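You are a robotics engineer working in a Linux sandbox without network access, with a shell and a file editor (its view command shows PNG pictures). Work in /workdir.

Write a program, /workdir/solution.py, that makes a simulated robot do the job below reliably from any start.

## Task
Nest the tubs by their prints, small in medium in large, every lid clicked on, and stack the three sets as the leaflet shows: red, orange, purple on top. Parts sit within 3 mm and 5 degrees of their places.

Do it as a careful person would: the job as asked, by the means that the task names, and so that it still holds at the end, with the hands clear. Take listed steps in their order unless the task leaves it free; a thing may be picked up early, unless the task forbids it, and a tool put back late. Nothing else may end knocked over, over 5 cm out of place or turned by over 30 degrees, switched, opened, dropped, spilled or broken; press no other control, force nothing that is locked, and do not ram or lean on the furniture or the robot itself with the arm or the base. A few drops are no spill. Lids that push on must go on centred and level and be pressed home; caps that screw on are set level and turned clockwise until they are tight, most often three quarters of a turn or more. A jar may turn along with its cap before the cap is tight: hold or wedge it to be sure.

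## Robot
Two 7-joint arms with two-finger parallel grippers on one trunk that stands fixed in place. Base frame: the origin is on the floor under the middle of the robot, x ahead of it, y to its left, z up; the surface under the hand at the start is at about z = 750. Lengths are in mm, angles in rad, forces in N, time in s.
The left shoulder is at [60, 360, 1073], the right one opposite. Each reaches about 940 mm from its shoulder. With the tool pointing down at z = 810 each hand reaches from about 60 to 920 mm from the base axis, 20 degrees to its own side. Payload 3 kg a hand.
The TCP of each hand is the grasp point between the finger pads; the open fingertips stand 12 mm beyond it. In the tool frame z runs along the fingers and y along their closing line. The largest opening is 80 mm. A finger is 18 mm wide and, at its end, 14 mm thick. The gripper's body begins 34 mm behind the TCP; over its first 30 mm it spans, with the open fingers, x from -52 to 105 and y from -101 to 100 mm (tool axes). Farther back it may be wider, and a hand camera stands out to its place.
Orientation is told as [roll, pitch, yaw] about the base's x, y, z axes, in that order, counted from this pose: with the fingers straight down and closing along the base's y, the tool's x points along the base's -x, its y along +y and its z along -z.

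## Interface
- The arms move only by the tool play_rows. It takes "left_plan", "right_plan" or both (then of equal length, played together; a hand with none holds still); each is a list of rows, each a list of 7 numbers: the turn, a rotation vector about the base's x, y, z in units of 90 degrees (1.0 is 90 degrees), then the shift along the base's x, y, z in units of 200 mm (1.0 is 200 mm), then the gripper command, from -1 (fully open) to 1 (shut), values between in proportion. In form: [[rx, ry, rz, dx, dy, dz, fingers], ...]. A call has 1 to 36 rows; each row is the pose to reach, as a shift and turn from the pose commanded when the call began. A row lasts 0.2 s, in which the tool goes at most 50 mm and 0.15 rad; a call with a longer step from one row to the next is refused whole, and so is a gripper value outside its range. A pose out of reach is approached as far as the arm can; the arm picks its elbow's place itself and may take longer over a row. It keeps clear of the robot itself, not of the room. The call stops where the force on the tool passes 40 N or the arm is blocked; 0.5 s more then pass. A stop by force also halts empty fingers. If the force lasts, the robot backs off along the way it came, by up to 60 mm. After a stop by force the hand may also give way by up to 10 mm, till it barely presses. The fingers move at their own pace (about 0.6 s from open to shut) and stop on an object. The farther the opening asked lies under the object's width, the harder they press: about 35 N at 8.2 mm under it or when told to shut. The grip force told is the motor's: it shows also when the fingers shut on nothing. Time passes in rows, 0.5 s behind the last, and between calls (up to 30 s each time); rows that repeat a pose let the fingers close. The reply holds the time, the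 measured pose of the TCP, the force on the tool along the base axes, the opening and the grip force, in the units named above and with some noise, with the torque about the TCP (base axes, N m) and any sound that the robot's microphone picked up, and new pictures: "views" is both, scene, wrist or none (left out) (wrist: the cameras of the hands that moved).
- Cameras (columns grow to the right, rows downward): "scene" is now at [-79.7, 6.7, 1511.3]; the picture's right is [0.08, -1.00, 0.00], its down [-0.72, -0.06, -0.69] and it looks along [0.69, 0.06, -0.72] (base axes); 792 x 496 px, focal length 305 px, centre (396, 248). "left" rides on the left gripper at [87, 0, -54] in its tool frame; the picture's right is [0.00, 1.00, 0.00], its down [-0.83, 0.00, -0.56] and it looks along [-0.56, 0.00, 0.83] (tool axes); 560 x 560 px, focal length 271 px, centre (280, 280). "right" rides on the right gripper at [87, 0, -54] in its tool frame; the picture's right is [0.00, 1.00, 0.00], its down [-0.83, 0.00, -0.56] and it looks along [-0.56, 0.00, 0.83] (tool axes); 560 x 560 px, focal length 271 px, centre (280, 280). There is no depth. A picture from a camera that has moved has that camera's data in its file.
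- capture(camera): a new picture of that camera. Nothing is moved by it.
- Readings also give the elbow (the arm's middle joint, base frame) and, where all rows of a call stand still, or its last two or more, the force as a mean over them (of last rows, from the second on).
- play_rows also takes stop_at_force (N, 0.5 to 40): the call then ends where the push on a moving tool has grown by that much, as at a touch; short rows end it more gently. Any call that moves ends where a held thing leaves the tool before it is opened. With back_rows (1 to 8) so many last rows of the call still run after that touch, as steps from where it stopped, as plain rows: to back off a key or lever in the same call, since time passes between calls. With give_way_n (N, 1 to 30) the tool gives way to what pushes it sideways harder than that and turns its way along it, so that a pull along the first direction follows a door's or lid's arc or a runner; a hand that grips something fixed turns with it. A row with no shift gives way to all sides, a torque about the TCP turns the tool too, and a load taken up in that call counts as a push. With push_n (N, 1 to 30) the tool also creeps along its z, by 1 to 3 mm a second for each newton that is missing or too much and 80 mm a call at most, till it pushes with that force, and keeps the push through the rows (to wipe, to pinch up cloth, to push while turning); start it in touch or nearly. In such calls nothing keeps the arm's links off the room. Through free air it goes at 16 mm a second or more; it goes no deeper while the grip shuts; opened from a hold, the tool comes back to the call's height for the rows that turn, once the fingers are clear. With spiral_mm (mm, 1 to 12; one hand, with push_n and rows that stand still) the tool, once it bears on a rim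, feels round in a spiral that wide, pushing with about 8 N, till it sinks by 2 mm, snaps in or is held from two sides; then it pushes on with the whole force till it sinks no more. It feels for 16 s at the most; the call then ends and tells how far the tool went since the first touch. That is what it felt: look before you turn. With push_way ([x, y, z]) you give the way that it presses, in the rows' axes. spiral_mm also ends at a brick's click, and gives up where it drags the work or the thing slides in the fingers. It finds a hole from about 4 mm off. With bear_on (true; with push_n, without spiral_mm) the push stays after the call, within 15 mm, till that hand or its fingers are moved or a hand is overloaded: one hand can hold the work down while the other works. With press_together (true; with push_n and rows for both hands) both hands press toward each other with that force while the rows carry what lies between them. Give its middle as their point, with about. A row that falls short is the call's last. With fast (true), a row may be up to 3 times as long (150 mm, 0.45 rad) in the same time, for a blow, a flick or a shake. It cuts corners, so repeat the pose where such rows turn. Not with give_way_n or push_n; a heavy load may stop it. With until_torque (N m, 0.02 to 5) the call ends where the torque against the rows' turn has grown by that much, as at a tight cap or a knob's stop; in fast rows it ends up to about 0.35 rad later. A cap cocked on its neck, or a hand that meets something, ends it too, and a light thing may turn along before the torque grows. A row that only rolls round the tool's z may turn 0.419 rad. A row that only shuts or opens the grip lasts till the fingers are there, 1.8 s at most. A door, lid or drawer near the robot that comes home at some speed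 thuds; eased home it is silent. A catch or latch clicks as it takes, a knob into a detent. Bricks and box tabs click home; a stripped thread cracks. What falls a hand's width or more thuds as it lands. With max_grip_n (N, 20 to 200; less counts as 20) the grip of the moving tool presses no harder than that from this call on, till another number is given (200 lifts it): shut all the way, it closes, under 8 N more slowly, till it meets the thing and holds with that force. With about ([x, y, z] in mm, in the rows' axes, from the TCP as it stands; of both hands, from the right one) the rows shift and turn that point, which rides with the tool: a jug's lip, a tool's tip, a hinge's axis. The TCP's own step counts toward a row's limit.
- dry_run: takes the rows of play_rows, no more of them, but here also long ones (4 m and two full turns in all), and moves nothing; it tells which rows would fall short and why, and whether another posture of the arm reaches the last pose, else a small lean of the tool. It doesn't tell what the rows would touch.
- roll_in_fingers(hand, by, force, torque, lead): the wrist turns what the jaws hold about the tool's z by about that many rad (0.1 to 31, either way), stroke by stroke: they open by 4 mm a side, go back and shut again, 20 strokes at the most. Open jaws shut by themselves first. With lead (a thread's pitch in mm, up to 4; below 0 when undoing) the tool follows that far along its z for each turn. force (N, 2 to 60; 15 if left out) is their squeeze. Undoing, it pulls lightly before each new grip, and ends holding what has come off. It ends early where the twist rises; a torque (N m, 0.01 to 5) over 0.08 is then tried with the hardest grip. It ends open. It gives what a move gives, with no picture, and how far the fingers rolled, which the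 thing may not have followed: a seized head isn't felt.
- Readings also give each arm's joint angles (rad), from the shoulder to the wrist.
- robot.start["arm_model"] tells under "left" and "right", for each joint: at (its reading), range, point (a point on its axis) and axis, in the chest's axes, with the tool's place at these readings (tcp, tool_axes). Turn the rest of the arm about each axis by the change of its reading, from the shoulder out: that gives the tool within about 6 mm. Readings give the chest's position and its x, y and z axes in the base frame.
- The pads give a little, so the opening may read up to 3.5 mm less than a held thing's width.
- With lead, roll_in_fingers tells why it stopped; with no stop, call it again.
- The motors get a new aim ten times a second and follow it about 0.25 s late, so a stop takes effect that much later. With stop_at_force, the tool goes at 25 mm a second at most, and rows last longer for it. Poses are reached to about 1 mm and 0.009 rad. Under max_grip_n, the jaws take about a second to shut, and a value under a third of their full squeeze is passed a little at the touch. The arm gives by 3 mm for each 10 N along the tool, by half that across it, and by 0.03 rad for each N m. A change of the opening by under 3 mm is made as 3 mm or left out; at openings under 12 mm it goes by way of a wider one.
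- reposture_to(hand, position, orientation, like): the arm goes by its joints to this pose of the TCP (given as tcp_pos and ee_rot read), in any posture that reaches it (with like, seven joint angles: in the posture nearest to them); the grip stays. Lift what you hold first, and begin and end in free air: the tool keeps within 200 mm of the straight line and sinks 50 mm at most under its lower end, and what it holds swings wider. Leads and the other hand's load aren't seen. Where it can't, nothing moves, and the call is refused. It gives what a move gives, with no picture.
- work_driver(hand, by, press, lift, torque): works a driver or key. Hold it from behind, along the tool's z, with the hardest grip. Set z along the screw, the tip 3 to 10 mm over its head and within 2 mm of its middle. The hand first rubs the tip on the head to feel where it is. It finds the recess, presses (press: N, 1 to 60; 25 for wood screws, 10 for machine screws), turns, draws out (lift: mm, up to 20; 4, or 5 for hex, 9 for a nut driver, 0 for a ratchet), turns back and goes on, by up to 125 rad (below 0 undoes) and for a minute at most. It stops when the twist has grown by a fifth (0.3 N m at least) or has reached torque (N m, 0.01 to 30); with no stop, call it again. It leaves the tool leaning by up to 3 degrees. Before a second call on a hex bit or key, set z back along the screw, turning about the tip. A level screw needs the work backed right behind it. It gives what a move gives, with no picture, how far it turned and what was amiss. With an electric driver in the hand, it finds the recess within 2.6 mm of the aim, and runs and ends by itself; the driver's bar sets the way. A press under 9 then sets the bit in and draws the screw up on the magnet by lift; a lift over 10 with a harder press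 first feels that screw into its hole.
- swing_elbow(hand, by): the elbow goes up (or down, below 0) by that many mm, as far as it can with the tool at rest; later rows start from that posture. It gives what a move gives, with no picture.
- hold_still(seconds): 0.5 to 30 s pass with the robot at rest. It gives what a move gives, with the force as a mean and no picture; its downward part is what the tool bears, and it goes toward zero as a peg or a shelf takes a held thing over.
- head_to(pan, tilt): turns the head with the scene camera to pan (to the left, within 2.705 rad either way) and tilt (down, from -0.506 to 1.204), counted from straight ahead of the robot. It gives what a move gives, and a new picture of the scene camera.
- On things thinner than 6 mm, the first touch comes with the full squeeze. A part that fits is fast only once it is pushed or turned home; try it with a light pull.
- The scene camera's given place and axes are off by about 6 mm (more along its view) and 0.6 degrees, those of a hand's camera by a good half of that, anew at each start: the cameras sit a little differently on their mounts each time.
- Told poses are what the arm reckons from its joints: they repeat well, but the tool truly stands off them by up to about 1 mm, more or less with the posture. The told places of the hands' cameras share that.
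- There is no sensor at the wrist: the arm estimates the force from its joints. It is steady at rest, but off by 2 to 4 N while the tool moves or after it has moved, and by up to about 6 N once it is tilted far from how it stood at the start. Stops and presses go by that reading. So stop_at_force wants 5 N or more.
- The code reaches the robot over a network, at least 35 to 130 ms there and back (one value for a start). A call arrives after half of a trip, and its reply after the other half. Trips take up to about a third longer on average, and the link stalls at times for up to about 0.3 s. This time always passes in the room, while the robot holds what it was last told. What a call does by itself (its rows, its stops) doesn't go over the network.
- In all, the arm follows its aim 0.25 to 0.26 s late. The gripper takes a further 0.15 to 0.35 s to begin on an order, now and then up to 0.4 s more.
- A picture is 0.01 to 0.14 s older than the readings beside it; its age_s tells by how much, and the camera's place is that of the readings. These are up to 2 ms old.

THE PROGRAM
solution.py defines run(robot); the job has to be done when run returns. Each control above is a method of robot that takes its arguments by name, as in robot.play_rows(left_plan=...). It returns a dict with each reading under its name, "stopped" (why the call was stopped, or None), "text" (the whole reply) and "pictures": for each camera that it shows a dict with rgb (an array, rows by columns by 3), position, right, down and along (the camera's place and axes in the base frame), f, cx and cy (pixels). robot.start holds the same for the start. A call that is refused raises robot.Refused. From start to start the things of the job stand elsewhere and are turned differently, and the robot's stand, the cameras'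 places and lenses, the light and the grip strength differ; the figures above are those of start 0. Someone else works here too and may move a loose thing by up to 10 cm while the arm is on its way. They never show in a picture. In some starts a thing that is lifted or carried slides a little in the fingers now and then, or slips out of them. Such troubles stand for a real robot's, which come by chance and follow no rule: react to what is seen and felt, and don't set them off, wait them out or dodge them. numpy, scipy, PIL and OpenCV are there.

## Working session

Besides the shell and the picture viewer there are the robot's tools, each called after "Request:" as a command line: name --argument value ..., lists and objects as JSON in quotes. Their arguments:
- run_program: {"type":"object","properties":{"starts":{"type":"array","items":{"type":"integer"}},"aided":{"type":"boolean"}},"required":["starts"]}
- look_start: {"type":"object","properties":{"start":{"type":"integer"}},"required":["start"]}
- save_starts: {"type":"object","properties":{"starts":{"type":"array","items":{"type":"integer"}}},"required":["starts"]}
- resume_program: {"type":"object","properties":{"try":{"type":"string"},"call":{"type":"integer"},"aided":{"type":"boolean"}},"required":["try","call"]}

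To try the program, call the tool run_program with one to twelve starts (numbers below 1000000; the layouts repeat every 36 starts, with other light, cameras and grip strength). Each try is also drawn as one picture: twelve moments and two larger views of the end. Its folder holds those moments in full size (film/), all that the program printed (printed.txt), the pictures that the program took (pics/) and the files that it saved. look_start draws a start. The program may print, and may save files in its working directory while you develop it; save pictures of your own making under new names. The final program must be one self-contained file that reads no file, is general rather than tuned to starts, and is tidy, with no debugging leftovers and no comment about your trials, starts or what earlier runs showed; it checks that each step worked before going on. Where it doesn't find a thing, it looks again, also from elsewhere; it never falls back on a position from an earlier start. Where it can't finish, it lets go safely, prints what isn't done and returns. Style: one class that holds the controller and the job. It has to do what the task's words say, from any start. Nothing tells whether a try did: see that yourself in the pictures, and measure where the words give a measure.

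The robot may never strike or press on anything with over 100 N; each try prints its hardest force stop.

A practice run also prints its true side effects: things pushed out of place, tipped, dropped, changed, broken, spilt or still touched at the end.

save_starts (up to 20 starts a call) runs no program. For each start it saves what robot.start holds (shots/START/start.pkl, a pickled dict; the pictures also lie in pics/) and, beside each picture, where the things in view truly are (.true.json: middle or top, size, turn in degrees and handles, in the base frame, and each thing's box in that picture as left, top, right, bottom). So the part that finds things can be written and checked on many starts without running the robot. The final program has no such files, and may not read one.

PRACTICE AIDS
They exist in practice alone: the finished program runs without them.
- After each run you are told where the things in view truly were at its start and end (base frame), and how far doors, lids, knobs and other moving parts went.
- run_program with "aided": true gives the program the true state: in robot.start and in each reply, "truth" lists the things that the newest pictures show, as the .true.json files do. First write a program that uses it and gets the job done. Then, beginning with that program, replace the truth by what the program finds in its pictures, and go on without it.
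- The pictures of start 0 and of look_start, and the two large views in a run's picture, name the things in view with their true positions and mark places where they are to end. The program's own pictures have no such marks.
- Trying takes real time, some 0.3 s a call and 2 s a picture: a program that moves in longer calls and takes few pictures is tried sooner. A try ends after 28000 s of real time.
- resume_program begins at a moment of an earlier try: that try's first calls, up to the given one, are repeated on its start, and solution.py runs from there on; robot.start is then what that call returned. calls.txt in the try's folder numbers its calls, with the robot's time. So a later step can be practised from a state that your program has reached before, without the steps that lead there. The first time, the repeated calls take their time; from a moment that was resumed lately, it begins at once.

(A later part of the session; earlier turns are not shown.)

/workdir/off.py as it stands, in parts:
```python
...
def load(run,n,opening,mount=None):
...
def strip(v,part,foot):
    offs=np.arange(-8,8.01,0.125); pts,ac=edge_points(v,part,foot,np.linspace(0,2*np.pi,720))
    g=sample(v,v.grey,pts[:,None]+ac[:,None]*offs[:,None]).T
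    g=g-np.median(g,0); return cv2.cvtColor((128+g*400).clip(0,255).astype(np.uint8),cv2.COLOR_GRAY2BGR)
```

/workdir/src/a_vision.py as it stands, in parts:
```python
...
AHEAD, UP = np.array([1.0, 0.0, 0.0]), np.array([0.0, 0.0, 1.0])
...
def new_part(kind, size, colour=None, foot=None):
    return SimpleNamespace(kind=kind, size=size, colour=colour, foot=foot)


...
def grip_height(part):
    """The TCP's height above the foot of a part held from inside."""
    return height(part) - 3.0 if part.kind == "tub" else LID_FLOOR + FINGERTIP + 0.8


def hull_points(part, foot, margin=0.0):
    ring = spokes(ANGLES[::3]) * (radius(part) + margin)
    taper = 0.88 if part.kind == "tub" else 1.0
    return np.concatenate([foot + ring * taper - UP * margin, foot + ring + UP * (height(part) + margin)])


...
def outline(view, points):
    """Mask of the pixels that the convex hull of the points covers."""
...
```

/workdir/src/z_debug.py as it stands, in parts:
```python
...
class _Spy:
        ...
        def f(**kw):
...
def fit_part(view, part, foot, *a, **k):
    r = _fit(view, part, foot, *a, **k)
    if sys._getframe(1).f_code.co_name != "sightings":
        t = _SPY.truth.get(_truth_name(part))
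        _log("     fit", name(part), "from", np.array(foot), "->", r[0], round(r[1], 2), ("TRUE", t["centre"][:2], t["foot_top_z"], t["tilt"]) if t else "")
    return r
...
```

```bash
cd /workdir && sed -n '/^fetch_base/,/^add small red tub/p' runs/012_start13/log.txt | cut -c1-190 | grep -v 'capture pic' | grep -v '^  #[4-9][0-9] '; sed -n '/^add small red tub/,$p' runs/012_start13/log.txt | grep fit | cut -c1-190 | head -12
```

```text
fetch_base large red tub
choose_site large red tub
  choose_site => [438.37  70.   750.  ]
  #25 t=39 l [808.7, 107.7, 1029.7] [-0.347, 0.0, 1.244] F[0.2, 0.1, -0.3] w29.8 0.0 
  #26 t=41 l [809.1, 108.0, 909.5] [-0.349, -0.002, 1.244] F[-2.4, 0.2, -0.3] w29.8 0.0 
     fit large red tub from [892.31  79.32 752.5 ] -> [900.95  82.06 749.72] 0.9 ('TRUE', [893.0, 80.0], [750.0, 818.0], 0)
  #28 t=42 l [839.9, 103.0, 841.6] [-0.347, -0.002, 1.243] F[-3.6, 0.0, 1.3] w29.8 0.0 
  #29 t=44 l [849.4, 99.8, 812.2] [-0.347, -0.002, 1.241] F[-2.5, -1.3, -1.0] w29.8 0.1 
  #30 t=47 l [849.3, 99.4, 812.1] [-0.346, -0.002, 1.244] F[-0.7, -0.1, -0.9] w3.6 20.6 
  #31 t=49 l [817.5, 110.8, 906.3] [-0.346, 0.0, 1.246] F[-2.0, -1.6, -1.6] w3.6 20.4 
  #32 t=52 l [386.8, 87.8, 906.0] [-0.119, -0.004, 1.248] F[-0.9, -0.1, -1.4] w3.6 20.0 
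  #33 t=54 l [387.8, 87.3, 847.0] [-0.124, 0.002, 1.246] F[-1.1, -0.5, -1.8] w3.6 21.0 
  #34 t=56 l [387.2, 87.9, 821.6] [-0.124, 0.002, 1.246] F[-1.0, -0.7, -0.7] w3.6 20.5 
  #35 t=58 l [387.3, 87.3, 814.4] [-0.124, 0.002, 1.246] F[-1.1, -0.3, 0.2] w3.6 20.5 stopped in row 8 (left hand): the force on the tool changed by as much as was asked; the commanded pose 
  #36 t=60 l [387.3, 87.3, 814.4] [-0.124, 0.002, 1.246] F[-1.2, -0.6, -1.1] w24.7 0.1 
  #37 t=61 l [387.4, 88.1, 903.9] [-0.122, 0.002, 1.248] F[-1.6, 0.3, -0.6] w24.7 0.1 
  fetch_base => None
calibrate large red tub
search large red tub
  #38 t=62 l [386.6, 87.6, 1030.7] [-0.122, -0.002, 1.246] F[-1.6, -0.1, -1.2] w24.7 0.0 
  #39 t=65 l [448.1, 70.4, 1029.9] [0.0, 0.001, -0.003] F[-1.6, 0.5, -1.2] w80.1 0.0 
  search => None
     fit large red tub from [443.18  62.54 752.5 ] -> [434.91  62.33 748.02] 0.94 ('TRUE', [440.0, 69.0], [750.0, 818.0], 0)
     fit large red tub from [443.18  62.54 752.5 ] -> [440.2   60.87 747.39] 0.97 ('TRUE', [440.0, 69.0], [750.0, 818.0], 0)
     fit large red tub from [443.18  62.54 752.5 ] -> [445.63  62.85 747.89] 1.0 ('TRUE', [440.0, 69.0], [750.0, 818.0], 0)
     fit large red tub from [443.18  62.54 752.5 ] -> [445.35  62.61 747.21] 1.0 ('TRUE', [440.0, 69.0], [750.0, 818.0], 0)
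     fit large red tub from [443.18  62.54 752.5 ] -> [445.45  62.82 747.27] 0.92 ('TRUE', [440.0, 69.0], [750.0, 818.0], 0)
     fit large red tub from [443.18  62.54 752.5 ] -> [444.23  63.78 745.21] 0.94 ('TRUE', [440.0, 69.0], [750.0, 818.0], 0)
     fit large red tub from [443.18  62.54 752.5 ] -> [446.47  61.88 750.04] 0.95 ('TRUE', [440.0, 69.0], [750.0, 818.0], 0)
     fit large red tub from [443.18  62.54 752.5 ] -> [448.08  67.63 747.18] 1.0 ('TRUE', [440.0, 69.0], [750.0, 818.0], 0)
     fit large red tub from [443.18  62.54 752.5 ] -> [447.12  73.18 747.26] 0.99 ('TRUE', [440.0, 69.0], [750.0, 818.0], 0)
  calibrate => None
   mount left [0.0036479158584845944, 0.008169792953594879, -0.007540717589208331, 7.046071824001904, -3.1764734737344993, -6.012824384128723]
calibrate large red tub
search large red tub
  search => None
     fit large red tub from [439.49  72.97 752.5 ] -> [445.72  68.64 747.54] 0.75 ('TRUE', [440.0, 69.0], [750.0, 818.0], 0)
     fit large red tub from [439.49  72.97 752.5 ] -> [442.82  72.05 750.29] 0.96 ('TRUE', [440.0, 69.0], [750.0, 818.0], 0)
     fit large red tub from [439.49  72.97 752.5 ] -> [440.12  73.7  750.41] 1.0 ('TRUE', [440.0, 69.0], [750.0, 818.0], 0)
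     fit large red tub from [439.49  72.97 752.5 ] -> [440.36  73.28 749.83] 1.0 ('TRUE', [440.0, 69.0], [750.0, 818.0], 0)
     fit large red tub from [439.49  72.97 752.5 ] -> [440.34  73.05 750.24] 0.89 ('TRUE', [440.0, 69.0], [750.0, 818.0], 0)
     fit large red tub from [439.49  72.97 752.5 ] -> [440.41  72.96 749.74] 0.93 ('TRUE', [440.0, 69.0], [750.0, 818.0], 0)
     fit large red tub from [439.49  72.97 752.5 ] -> [440.31  73.41 750.56] 0.88 ('TRUE', [440.0, 69.0], [750.0, 818.0], 0)
     fit large red tub from [439.49  72.97 752.5 ] -> [437.61  72.27 749.94] 1.0 ('TRUE', [440.0, 69.0], [750.0, 818.0], 0)
     fit large red tub from [439.49  72.97 752.5 ] -> [435.41  70.49 750.09] 1.0 ('TRUE', [440.0, 69.0], [750.0, 818.0], 0)
  calibrate => None
   mount right [0.00026053948822713776, -0.004333620374097791, 0.00155693254288554, -4.881106183235166, -0.4377178494679008, -0.32659449851452343]
add medium red tub
pick medium red tub
grasp_turn medium red tub
  grasp_turn => [0. 0. 0.]
     fit medium red tub from [722.72 232.05 752.5 ] -> [718.31 237.23 746.21] 0.99 ('TRUE', [720.0, 238.0], [750.0, 806.0], 0)
  #100 t=136 l [718.4, 236.4, 847.6] [0.005, -0.002, 0.0] F[-0.5, -1.0, -0.1] w43.0 0.0 
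  #101 t=137 l [718.3, 237.3, 824.6] [0.005, -0.002, 0.0] F[-1.0, -0.3, 0.0] w43.0 0.0 
     fit medium red tub from [718.31 237.23 746.21] -> [718.45 236.97 746.21] 1.0 ('TRUE', [720.0, 238.0], [750.0, 806.0], 0)
  #103 t=139 l [718.1, 237.1, 799.0] [0.005, -0.002, -0.002] F[-0.4, 0.1, 0.2] w43.0 0.1 
  #104 t=141 l [718.1, 236.9, 799.3] [0.0, -0.003, -0.002] F[-1.5, -0.8, 1.2] w58.3 0.1 
  #105 t=142 l [718.1, 237.3, 824.3] [0.0, -0.003, -0.002] F[-0.9, 0.6, -1.4] w58.3 0.1 
     fit medium red tub from [718.31 237.23 746.21] -> [716.5  242.93 746.21] 0.29 ('TRUE', [720.0, 239.0], [775.0, 831.0], 0)
     fit medium red tub from [718.1 237.3 771.3] -> [719.18 236.98 771.3 ] 0.51 ('TRUE', [720.0, 239.0], [775.0, 831.0], 0)
  pick => None
find_stack large red tub 
  #107 t=144 l [717.1, 237.6, 1048.4] [-0.002, -0.004, 0.002] F[-0.7, 0.0, -1.0] w58.3 0.1 
  #108 t=146 l [519.0, 73.1, 1047.7] [-0.001, -0.007, 0.003] F[-0.1, 0.0, -0.9] w58.5 0.1 
     fit large red tub from [439.49  72.97 750.  ] -> [438.86  68.8  748.35] 1.0 ('TRUE', [440.0, 69.0], [750.0, 818.0], 0)
  find_stack => 
  #110 t=147 l [438.7, 68.7, 1048.7] [0.004, -0.005, 0.002] F[-2.0, -0.6, -1.4] w58.5 0.1 
  #111 t=148 l [437.8, 68.3, 883.5] [0.007, -0.004, 0.002] F[-1.7, -0.8, -0.1] w58.5 0.2 
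     fit medium red tub from [437.8  68.3 830.5] -> [438.72  68.14 830.5 ] 0.49 ('TRUE', [439.0, 69.0], [831.0, 889.0], 1)
place medium red tub
set_down 
  #113 t=152 l [439.0, 68.4, 816.1] [0.002, -0.003, 0.0] F[-0.9, 0.6, -0.8] w58.5 0.0 
  #114 t=156 l [438.7, 69.5, 802.7] [-0.002, -0.004, 0.0] F[-1.6, 0.1, -0.8] w58.3 0.1 stopped in row 13 (left hand): the force on the tool changed by as much as was asked; the commanded pos
  set_down => -3.2999999999999545
  #115 t=157 l [438.8, 69.5, 802.7] [-0.002, -0.004, 0.0] F[-1.7, 0.0, -0.9] w48.3 0.0 
  #116 t=158 l [438.4, 69.4, 824.6] [-0.002, -0.004, 0.002] F[0.1, 0.4, -0.8] w48.3 0.0 
  place => -3.2999999999999545
inspect medium red tub
find_stack large red tub 
  #117 t=159 l [438.6, 69.6, 958.1] [0.0, -0.002, 0.0] F[-1.2, 0.5, -2.3] w48.3 0.0 
  #118 t=160 l [493.2, 69.0, 958.3] [0.001, 0.004, -0.002] F[-1.2, 0.5, -0.4] w48.3 0.0 
     fit large red tub from [438.79  68.87 750.  ] -> [438.81  69.06 747.81] 1.0 ('TRUE', [440.0, 69.0], [750.0, 818.0], 0)
  find_stack => 
     fit medium red tub from [438.31  69.78 753.  ] -> [439.27  68.67 749.98] 0.97 ('TRUE', [440.0, 69.0], [753.0, 809.0], 0)
  inspect => True
  add => None
add small red tub
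     fit small red tub from [581.77 320.79 752.5 ] -> [578.28 325.66 746.1 ] 0.99 ('TRUE', [579.0, 327.0], [750.0, 794.0], 0)
     fit small red tub from [578.28 325.66 746.1 ] -> [578.76 326.01 746.1 ] 1.0 ('TRUE', [579.0, 327.0], [750.0, 794.0], 0)
     fit small red tub from [578.28 325.66 746.1 ] -> [574.84 326.47 746.1 ] 0.49 ('TRUE', [579.0, 326.0], [775.0, 819.0], 0)
     fit small red tub from [578.1 325.4 770.8] -> [578.63 326.13 770.8 ] 0.35 ('TRUE', [579.0, 326.0], [775.0, 819.0], 0)
     fit small red tub from [576.24 325.41 752.5 ] -> [577.98 325.52 746.12] 0.97 ('TRUE', [579.0, 327.0], [750.0, 794.0], 0)
     fit small red tub from [577.98 325.52 746.12] -> [578.54 326.07 746.12] 1.0 ('TRUE', [579.0, 327.0], [750.0, 794.0], 0)
     fit small red tub from [577.98 325.52 746.12] -> [574.57 326.6  746.12] 0.48 ('TRUE', [578.0, 327.0], [775.0, 819.0], 0)
     fit small red tub from [577.2 325.8 770.6] -> [578.2 326.8 770.6] 0.0 ('TRUE', [578.0, 327.0], [775.0, 819.0], 0)
     fit small red tub from [576.72 324.53 752.5 ] -> [578.73 324.94 746.25] 0.99 ('TRUE', [580.0, 326.0], [750.0, 794.0], 0)
     fit small red tub from [578.73 324.94 746.25] -> [579.01 324.94 746.25] 1.0 ('TRUE', [580.0, 326.0], [750.0, 794.0], 0)
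     fit small red tub from [578.73 324.94 746.25] -> [577.39 328.18 746.25] 0.42 ('TRUE', [579.0, 326.0], [775.0, 819.0], 0)
     fit small red tub from [578.6 324.6 770.9] -> [579.08 325.38 770.9 ] 0.35 ('TRUE', [579.0, 326.0], [775.0, 819.0], 0)
```

```bash
cd /workdir && ls runs/012_start13/pics | grep png | tr '\n' ' '; grep -c 'capture pic' runs/012_start13/log.txt; cat > t6.py <<'EOF'
from off import *
def texture(view,mask):
    g=cv2.GaussianBlur(view.grey,(0,0),1.0)
    s=cv2.Sobel(g,cv2.CV_32F,1,0)/8+1j*cv2.Sobel(g,cv2.CV_32F,0,1)/8
    return s*s/(np.abs(s)**2+0.012**2)*mask
def like(a,b,p):
    m=outline(a,hull_points(p,a.tcp-UP*grip_height(p)))&(cv2.erode(a.free*b.free,np.ones((9,9)))>0)
    A,B=texture(a,m),texture(b,m)
    return np.vdot(A,B).real/np.linalg.norm(A)/np.linalg.norm(B)
run='runs/011_start0'
for s,w,a,bs in(('medium',58.2,133,(153,172,175,178,125,122,193,145)),('small',34.6,204,(223,241,260,199,196,212,296)),):
    p=new_part('tub',s,'red'); A=load(run,a,w)
    print(s,[(n,round(like(A,load(run,n,w),p),2)) for n in bs])
run='runs/012_start0'
import os
N=[int(f[:3]) for f in sorted(os.listdir(run+'/pics')) if f.endswith('png')][3:]
L=[l for l in open(run+'/log.txt')]
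print(len(N),sum('capture pic' in l for l in L))
for i,l in enumerate(L):
    if 'capture pic' in l:
        k=int(l.split('pic')[1])
        if k>31: print(k,N[k-1],L[i-1][:75].strip(),L[i+1][:25].strip())
EOF
python3 t6.py
```

```text
000_left.png 000_right.png 000_scene.png 006_right.png 008_right.png 011_right.png 013_right.png 017_left.png 020_left.png 022_left.png 025_left.png 027_left.png 030_left.png 034_left.png 051_left.png 055_left.png 058_left.png 062_left.png 065_left.png 068_left.png 071_left.png 073_left.png 076_left.png 080_left.png 085_right.png 089_right.png 092_right.png 096_right.png 099_right.png 102_right.png 105_right.png 107_right.png 110_right.png 114_right.png 120_left.png 123_left.png 128_left.png 131_left.png 135_left.png 143_left.png 146_left.png 150_left.png 154_left.png 162_left.png 165_left.png 169_left.png 173_left.png 181_left.png 184_left.png 188_left.png 192_left.png 200_left.png 203_left.png 206_left.png 211_left.png 218_left.png 221_left.png 225_left.png 229_left.png 237_left.png 240_left.png 243_left.png 247_left.png 255_left.png 61
medium [(153, np.float32(0.77)), (172, np.float32(0.78)), (175, np.float32(0.45)), (178, np.float32(0.45)), (125, np.float32(0.12)), (122, np.float32(0.03)), (193, np.float32(0.06)), (145, np.float32(0.03))]
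small [(223, np.float32(0.72)), (241, np.float32(0.62)), (260, np.float32(0.61)), (199, np.float32(0.19)), (196, np.float32(0.03)), (212, np.float32(0.06)), (296, np.float32(0.06))]
61 61
32 118 #96 t=136 l [693.4, 128.7, 918.7] [0.002, 0.005, -0.002] F[1.3, -0.9, -0. fit medium red tub f
33 122 #99 t=138 l [696.4, 133.0, 828.3] [0.002, 0.0, 0.002] F[2.0, 0.6, 0.3] w4 fit medium red tub f
34 126 #103 t=142 l [706.3, 132.6, 1029.6] [0.002, -0.002, 0.002] F[0.8, 1.1, -0 search => None
35 129 #106 t=145 l [636.5, 152.7, 918.2] [0.002, 0.0, 0.002] F[1.2, -0.8, 1.9] fit medium red tub f
36 133 #109 t=148 l [637.1, 152.6, 828.4] [0.002, -0.001, 0.002] F[1.3, -0.4, 2. fit medium red tub f
37 137 #113 t=153 l [636.8, 152.4, 828.3] [0.002, -0.001, 0.002] F[0.9, 1.5, -0. fit medium red tub f
38 141 #116 t=157 l [472.9, -8.3, 1048.5] [0.004, -0.003, 0.004] F[0.7, 0.9, 0.4 fit large red tub fr
39 144 #119 t=159 l [398.2, -8.0, 882.7] [0.002, 0.0, 0.002] F[1.1, 0.6, -0.2] w fit medium red tub f
40 152 #126 t=171 l [453.4, -7.9, 957.6] [-0.005, 0.004, 0.0] F[0.3, 0.4, 2.3] w fit large red tub fr
41 156 #129 t=174 l [551.6, 220.9, 906.3] [-0.004, 0.0, 0.0] F[0.9, 0.8, 1.9] w2 fit small red tub fr
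42 159 #132 t=177 l [555.8, 220.0, 815.5] [-0.004, 0.0, -0.002] F[1.9, -0.7, 1.6 fit small red tub fr
43 163 #136 t=182 l [555.1, 219.9, 815.5] [-0.004, 0.0, -0.002] F[0.6, -0.4, -1. fit small red tub fr
44 167 #139 t=188 l [478.4, -7.4, 1047.9] [-0.004, 0.0, -0.002] F[-0.1, 1.2, 0.8 fit large red tub fr
45 170 #142 t=191 l [397.8, -7.6, 870.3] [-0.004, 0.0, -0.002] F[2.7, 1.5, 2.0] fit small red tub fr
46 178 #149 t=204 l [452.7, -7.6, 959.0] [0.001, 0.002, 0.0] F[1.1, -1.8, -0.4] fit large red tub fr
47 182 #152 t=206 l [578.9, 43.0, 872.2] [0.004, 0.002, 0.0] F[2.1, -0.4, 0.3] w fit small red lid fr
48 185 #155 t=209 l [581.1, 47.6, 782.3] [0.002, 0.002, 0.0] F[-1.0, -1.9, 0.5] fit small red lid fr
49 189 #159 t=213 l [581.1, 47.5, 793.1] [0.004, 0.002, 0.0] F[1.8, 0.5, -0.7] w fit small red lid fr
50 193 #162 t=218 l [477.6, -8.0, 1048.4] [0.002, 0.0, 0.0] F[1.3, -0.9, -0.4] w fit large red tub fr
51 196 #165 t=220 l [397.0, -7.9, 847.8] [0.003, 0.002, 0.0] F[1.9, 0.6, 1.2] w3 fit small red lid fr
52 211 #179 t=238 l [452.5, -7.5, 957.8] [0.0, 0.003, -0.002] F[2.4, -0.3, 0.4] fit large red tub fr
53 217 #184 t=246 r [614.0, -69.6, 871.6] [-0.002, -0.003, -1.307] F[-3.6, -1.1, fit medium red lid f
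54 220 #187 t=249 r [617.5, -67.1, 781.6] [-0.003, -0.003, -1.305] F[-1.4, 0.4, fit medium red lid f
55 224 #191 t=254 r [617.9, -67.1, 792.7] [-0.002, -0.003, -1.307] F[-2.5, -1.3, fit medium red lid f
56 228 #194 t=259 r [478.0, -7.7, 1047.3] [-0.002, -0.005, 0.002] F[0.1, 0.0, -2 fit large red tub fr
57 231 #197 t=262 r [397.3, -10.6, 847.9] [-0.003, -0.002, 0.002] F[-2.7, 0.3, 1 fit medium red lid f
58 248 #213 t=282 r [453.0, -10.7, 957.7] [-0.003, 0.0, 0.0] F[-3.0, 0.7, -0.5] fit large red tub fr
59 261 #225 t=297 r [453.9, -13.2, 957.4] [0.007, 0.004, 0.005] F[-1.0, -0.2, 0. fit large red tub fr
60 274 #237 t=312 r [453.2, -15.4, 957.5] [-0.002, 0.002, 0.002] F[-3.3, -0.2, - fit large red tub fr
61 287 #249 t=327 r [456.0, -11.9, 957.3] [0.0, 0.005, 0.0] F[-1.2, 0.2, -0.3] w fit large red tub fr
```

Request:
save_starts --starts '[1000,1001,20002,345678]'

```text
shots/1000: start.pkl, pics/000_scene.true.json, pics/000_right.true.json, pics/000_left.true.json
shots/1001: start.pkl, pics/000_scene.true.json, pics/000_right.true.json, pics/000_left.true.json
shots/20002: start.pkl, pics/000_scene.true.json, pics/000_right.true.json, pics/000_left.true.json
shots/345678: start.pkl, pics/000_scene.true.json, pics/000_right.true.json, pics/000_left.true.json
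```

```bash
cd /workdir && python3 - <<'EOF'
import json
for s in (1000,1001,20002,345678):
    t=json.load(open(f'shots/{s}/pics/000_scene.true.json'))
    t=t if isinstance(t,list) else list(t.values())[0]
    print(s,s%36,[(x['name'],x.get('centre'),x.get('foot_top_z')) for x in t[:2]+t[3:4]])
src=open('t6.py').read()
exec(src[:src.index("run='runs/011")])
run='runs/012_start0'
for k,s,w,a,bs in(('tub','medium',58.2,137,(141,144,133,152,129)),('tub','small',34.6,163,(167,170,159,178,156)),('lid','small',31,189,(193,196,185,211)),('lid','medium',55,224,(228,231,220,248))):
    p=new_part(k,s,'red'); A=load(run,a,w)
    print(k,s,[(n,float(round(like(A,load(run,n,w),p),2))) for n in bs])
EOF
```

```text
Traceback (most recent call last):
  File "<stdin>", line 5, in <module>
TypeError: 'float' object is not subscriptable
```

```bash
cd /workdir && head -c 600 shots/1000/pics/000_scene.true.json; echo; python3 - <<'EOF'
import json
for s in (1000,1001,20002,345678):
    t=json.load(open(f'shots/{s}/pics/000_scene.true.json'))
    t=[v for v in t.values() if isinstance(v,list) and v and isinstance(v[0],dict)][0]
    print(s,s%36,[(x['name'],x.get('centre'),x.get('foot_top_z')) for x in t[:2]+t[3:4]])
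src=open('t6.py').read()
exec(src[:src.index("run='runs/011")])
run='runs/012_start0'
for k,s,w,a,bs in(('tub','medium',58.2,137,(141,144,133,152,129)),('tub','small',34.6,163,(167,170,159,178,156)),('lid','small',31,189,(193,196,185,211)),('lid','medium',55,224,(228,231,220,248))):
    p=new_part(k,s,'red'); A=load(run,a,w)
    print(k,s,[(n,float(round(like(A,load(run,n,w),p),2))) for n in bs])
EOF
```

```text
{"time_s": 0.0, "things": [{"name": "large printed tub", "centre": [845.0, -12.0, 784.0], "size": [115.0, 115.0, 68.0], "yaw": -115.0, "tilt": 0, "foot_top_z": [750.0, 818.0], "box": [414, 181, 449, 216]}, {"name": "medium printed tub", "centre": [693.0, 122.0, 778.0], "size": [96.0, 96.0, 56.0], "yaw": -91.0, "tilt": 0, "foot_top_z": [750.0, 806.0], "box": [371, 211, 402, 243]}, {"name": "small printed tub", "centre": [543.0, 181.0, 772.0], "size": [73.0, 73.0, 44.0], "yaw": 138.0, "tilt": 0, "foot_top_z": [750.0, 794.0], "box": [346, 248, 372, 276]}, {"name": "large orange print tub", "centr
1000 28 [('large printed tub', [845.0, -12.0, 784.0], [750.0, 818.0]), ('medium printed tub', [693.0, 122.0, 778.0], [750.0, 806.0]), ('large orange print tub', [716.0, 561.0, 789.0], [755.0, 823.0])]
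1001 29 [('large printed tub', [801.0, -68.0, 784.0], [750.0, 818.0]), ('medium printed tub', [670.0, 88.0, 778.0], [750.0, 806.0]), ('large orange print tub', [716.0, 511.0, 789.0], [755.0, 823.0])]
20002 22 [('large printed tub', [838.0, -77.0, 784.0], [750.0, 818.0]), ('medium printed tub', [670.0, 38.0, 778.0], [750.0, 806.0]), ('large orange print tub', [716.0, 461.0, 789.0], [755.0, 823.0])]
345678 6 [('large printed tub', [827.0, -46.0, 784.0], [750.0, 818.0]), ('medium printed tub', [720.0, 138.0, 778.0], [750.0, 806.0]), ('large orange print tub', [766.0, 561.0, 789.0], [755.0, 823.0])]
tub medium [(141, 0.46000000834465027), (144, 0.4300000071525574), (133, 0.18000000715255737), (152, 0.019999999552965164), (129, -0.019999999552965164)]
tub small [(167, 0.5), (170, 0.4699999988079071), (159, 0.1899999976158142), (178, 0.05000000074505806), (156, 0.019999999552965164)]
lid small [(193, 0.44999998807907104), (196, 0.44999998807907104), (185, 0.05999999865889549), (211, -0.009999999776482582)]
lid medium [(228, 0.5799999833106995), (231, 0.5899999737739563), (220, 0.20000000298023224), (248, -0.029999999329447746)]
```

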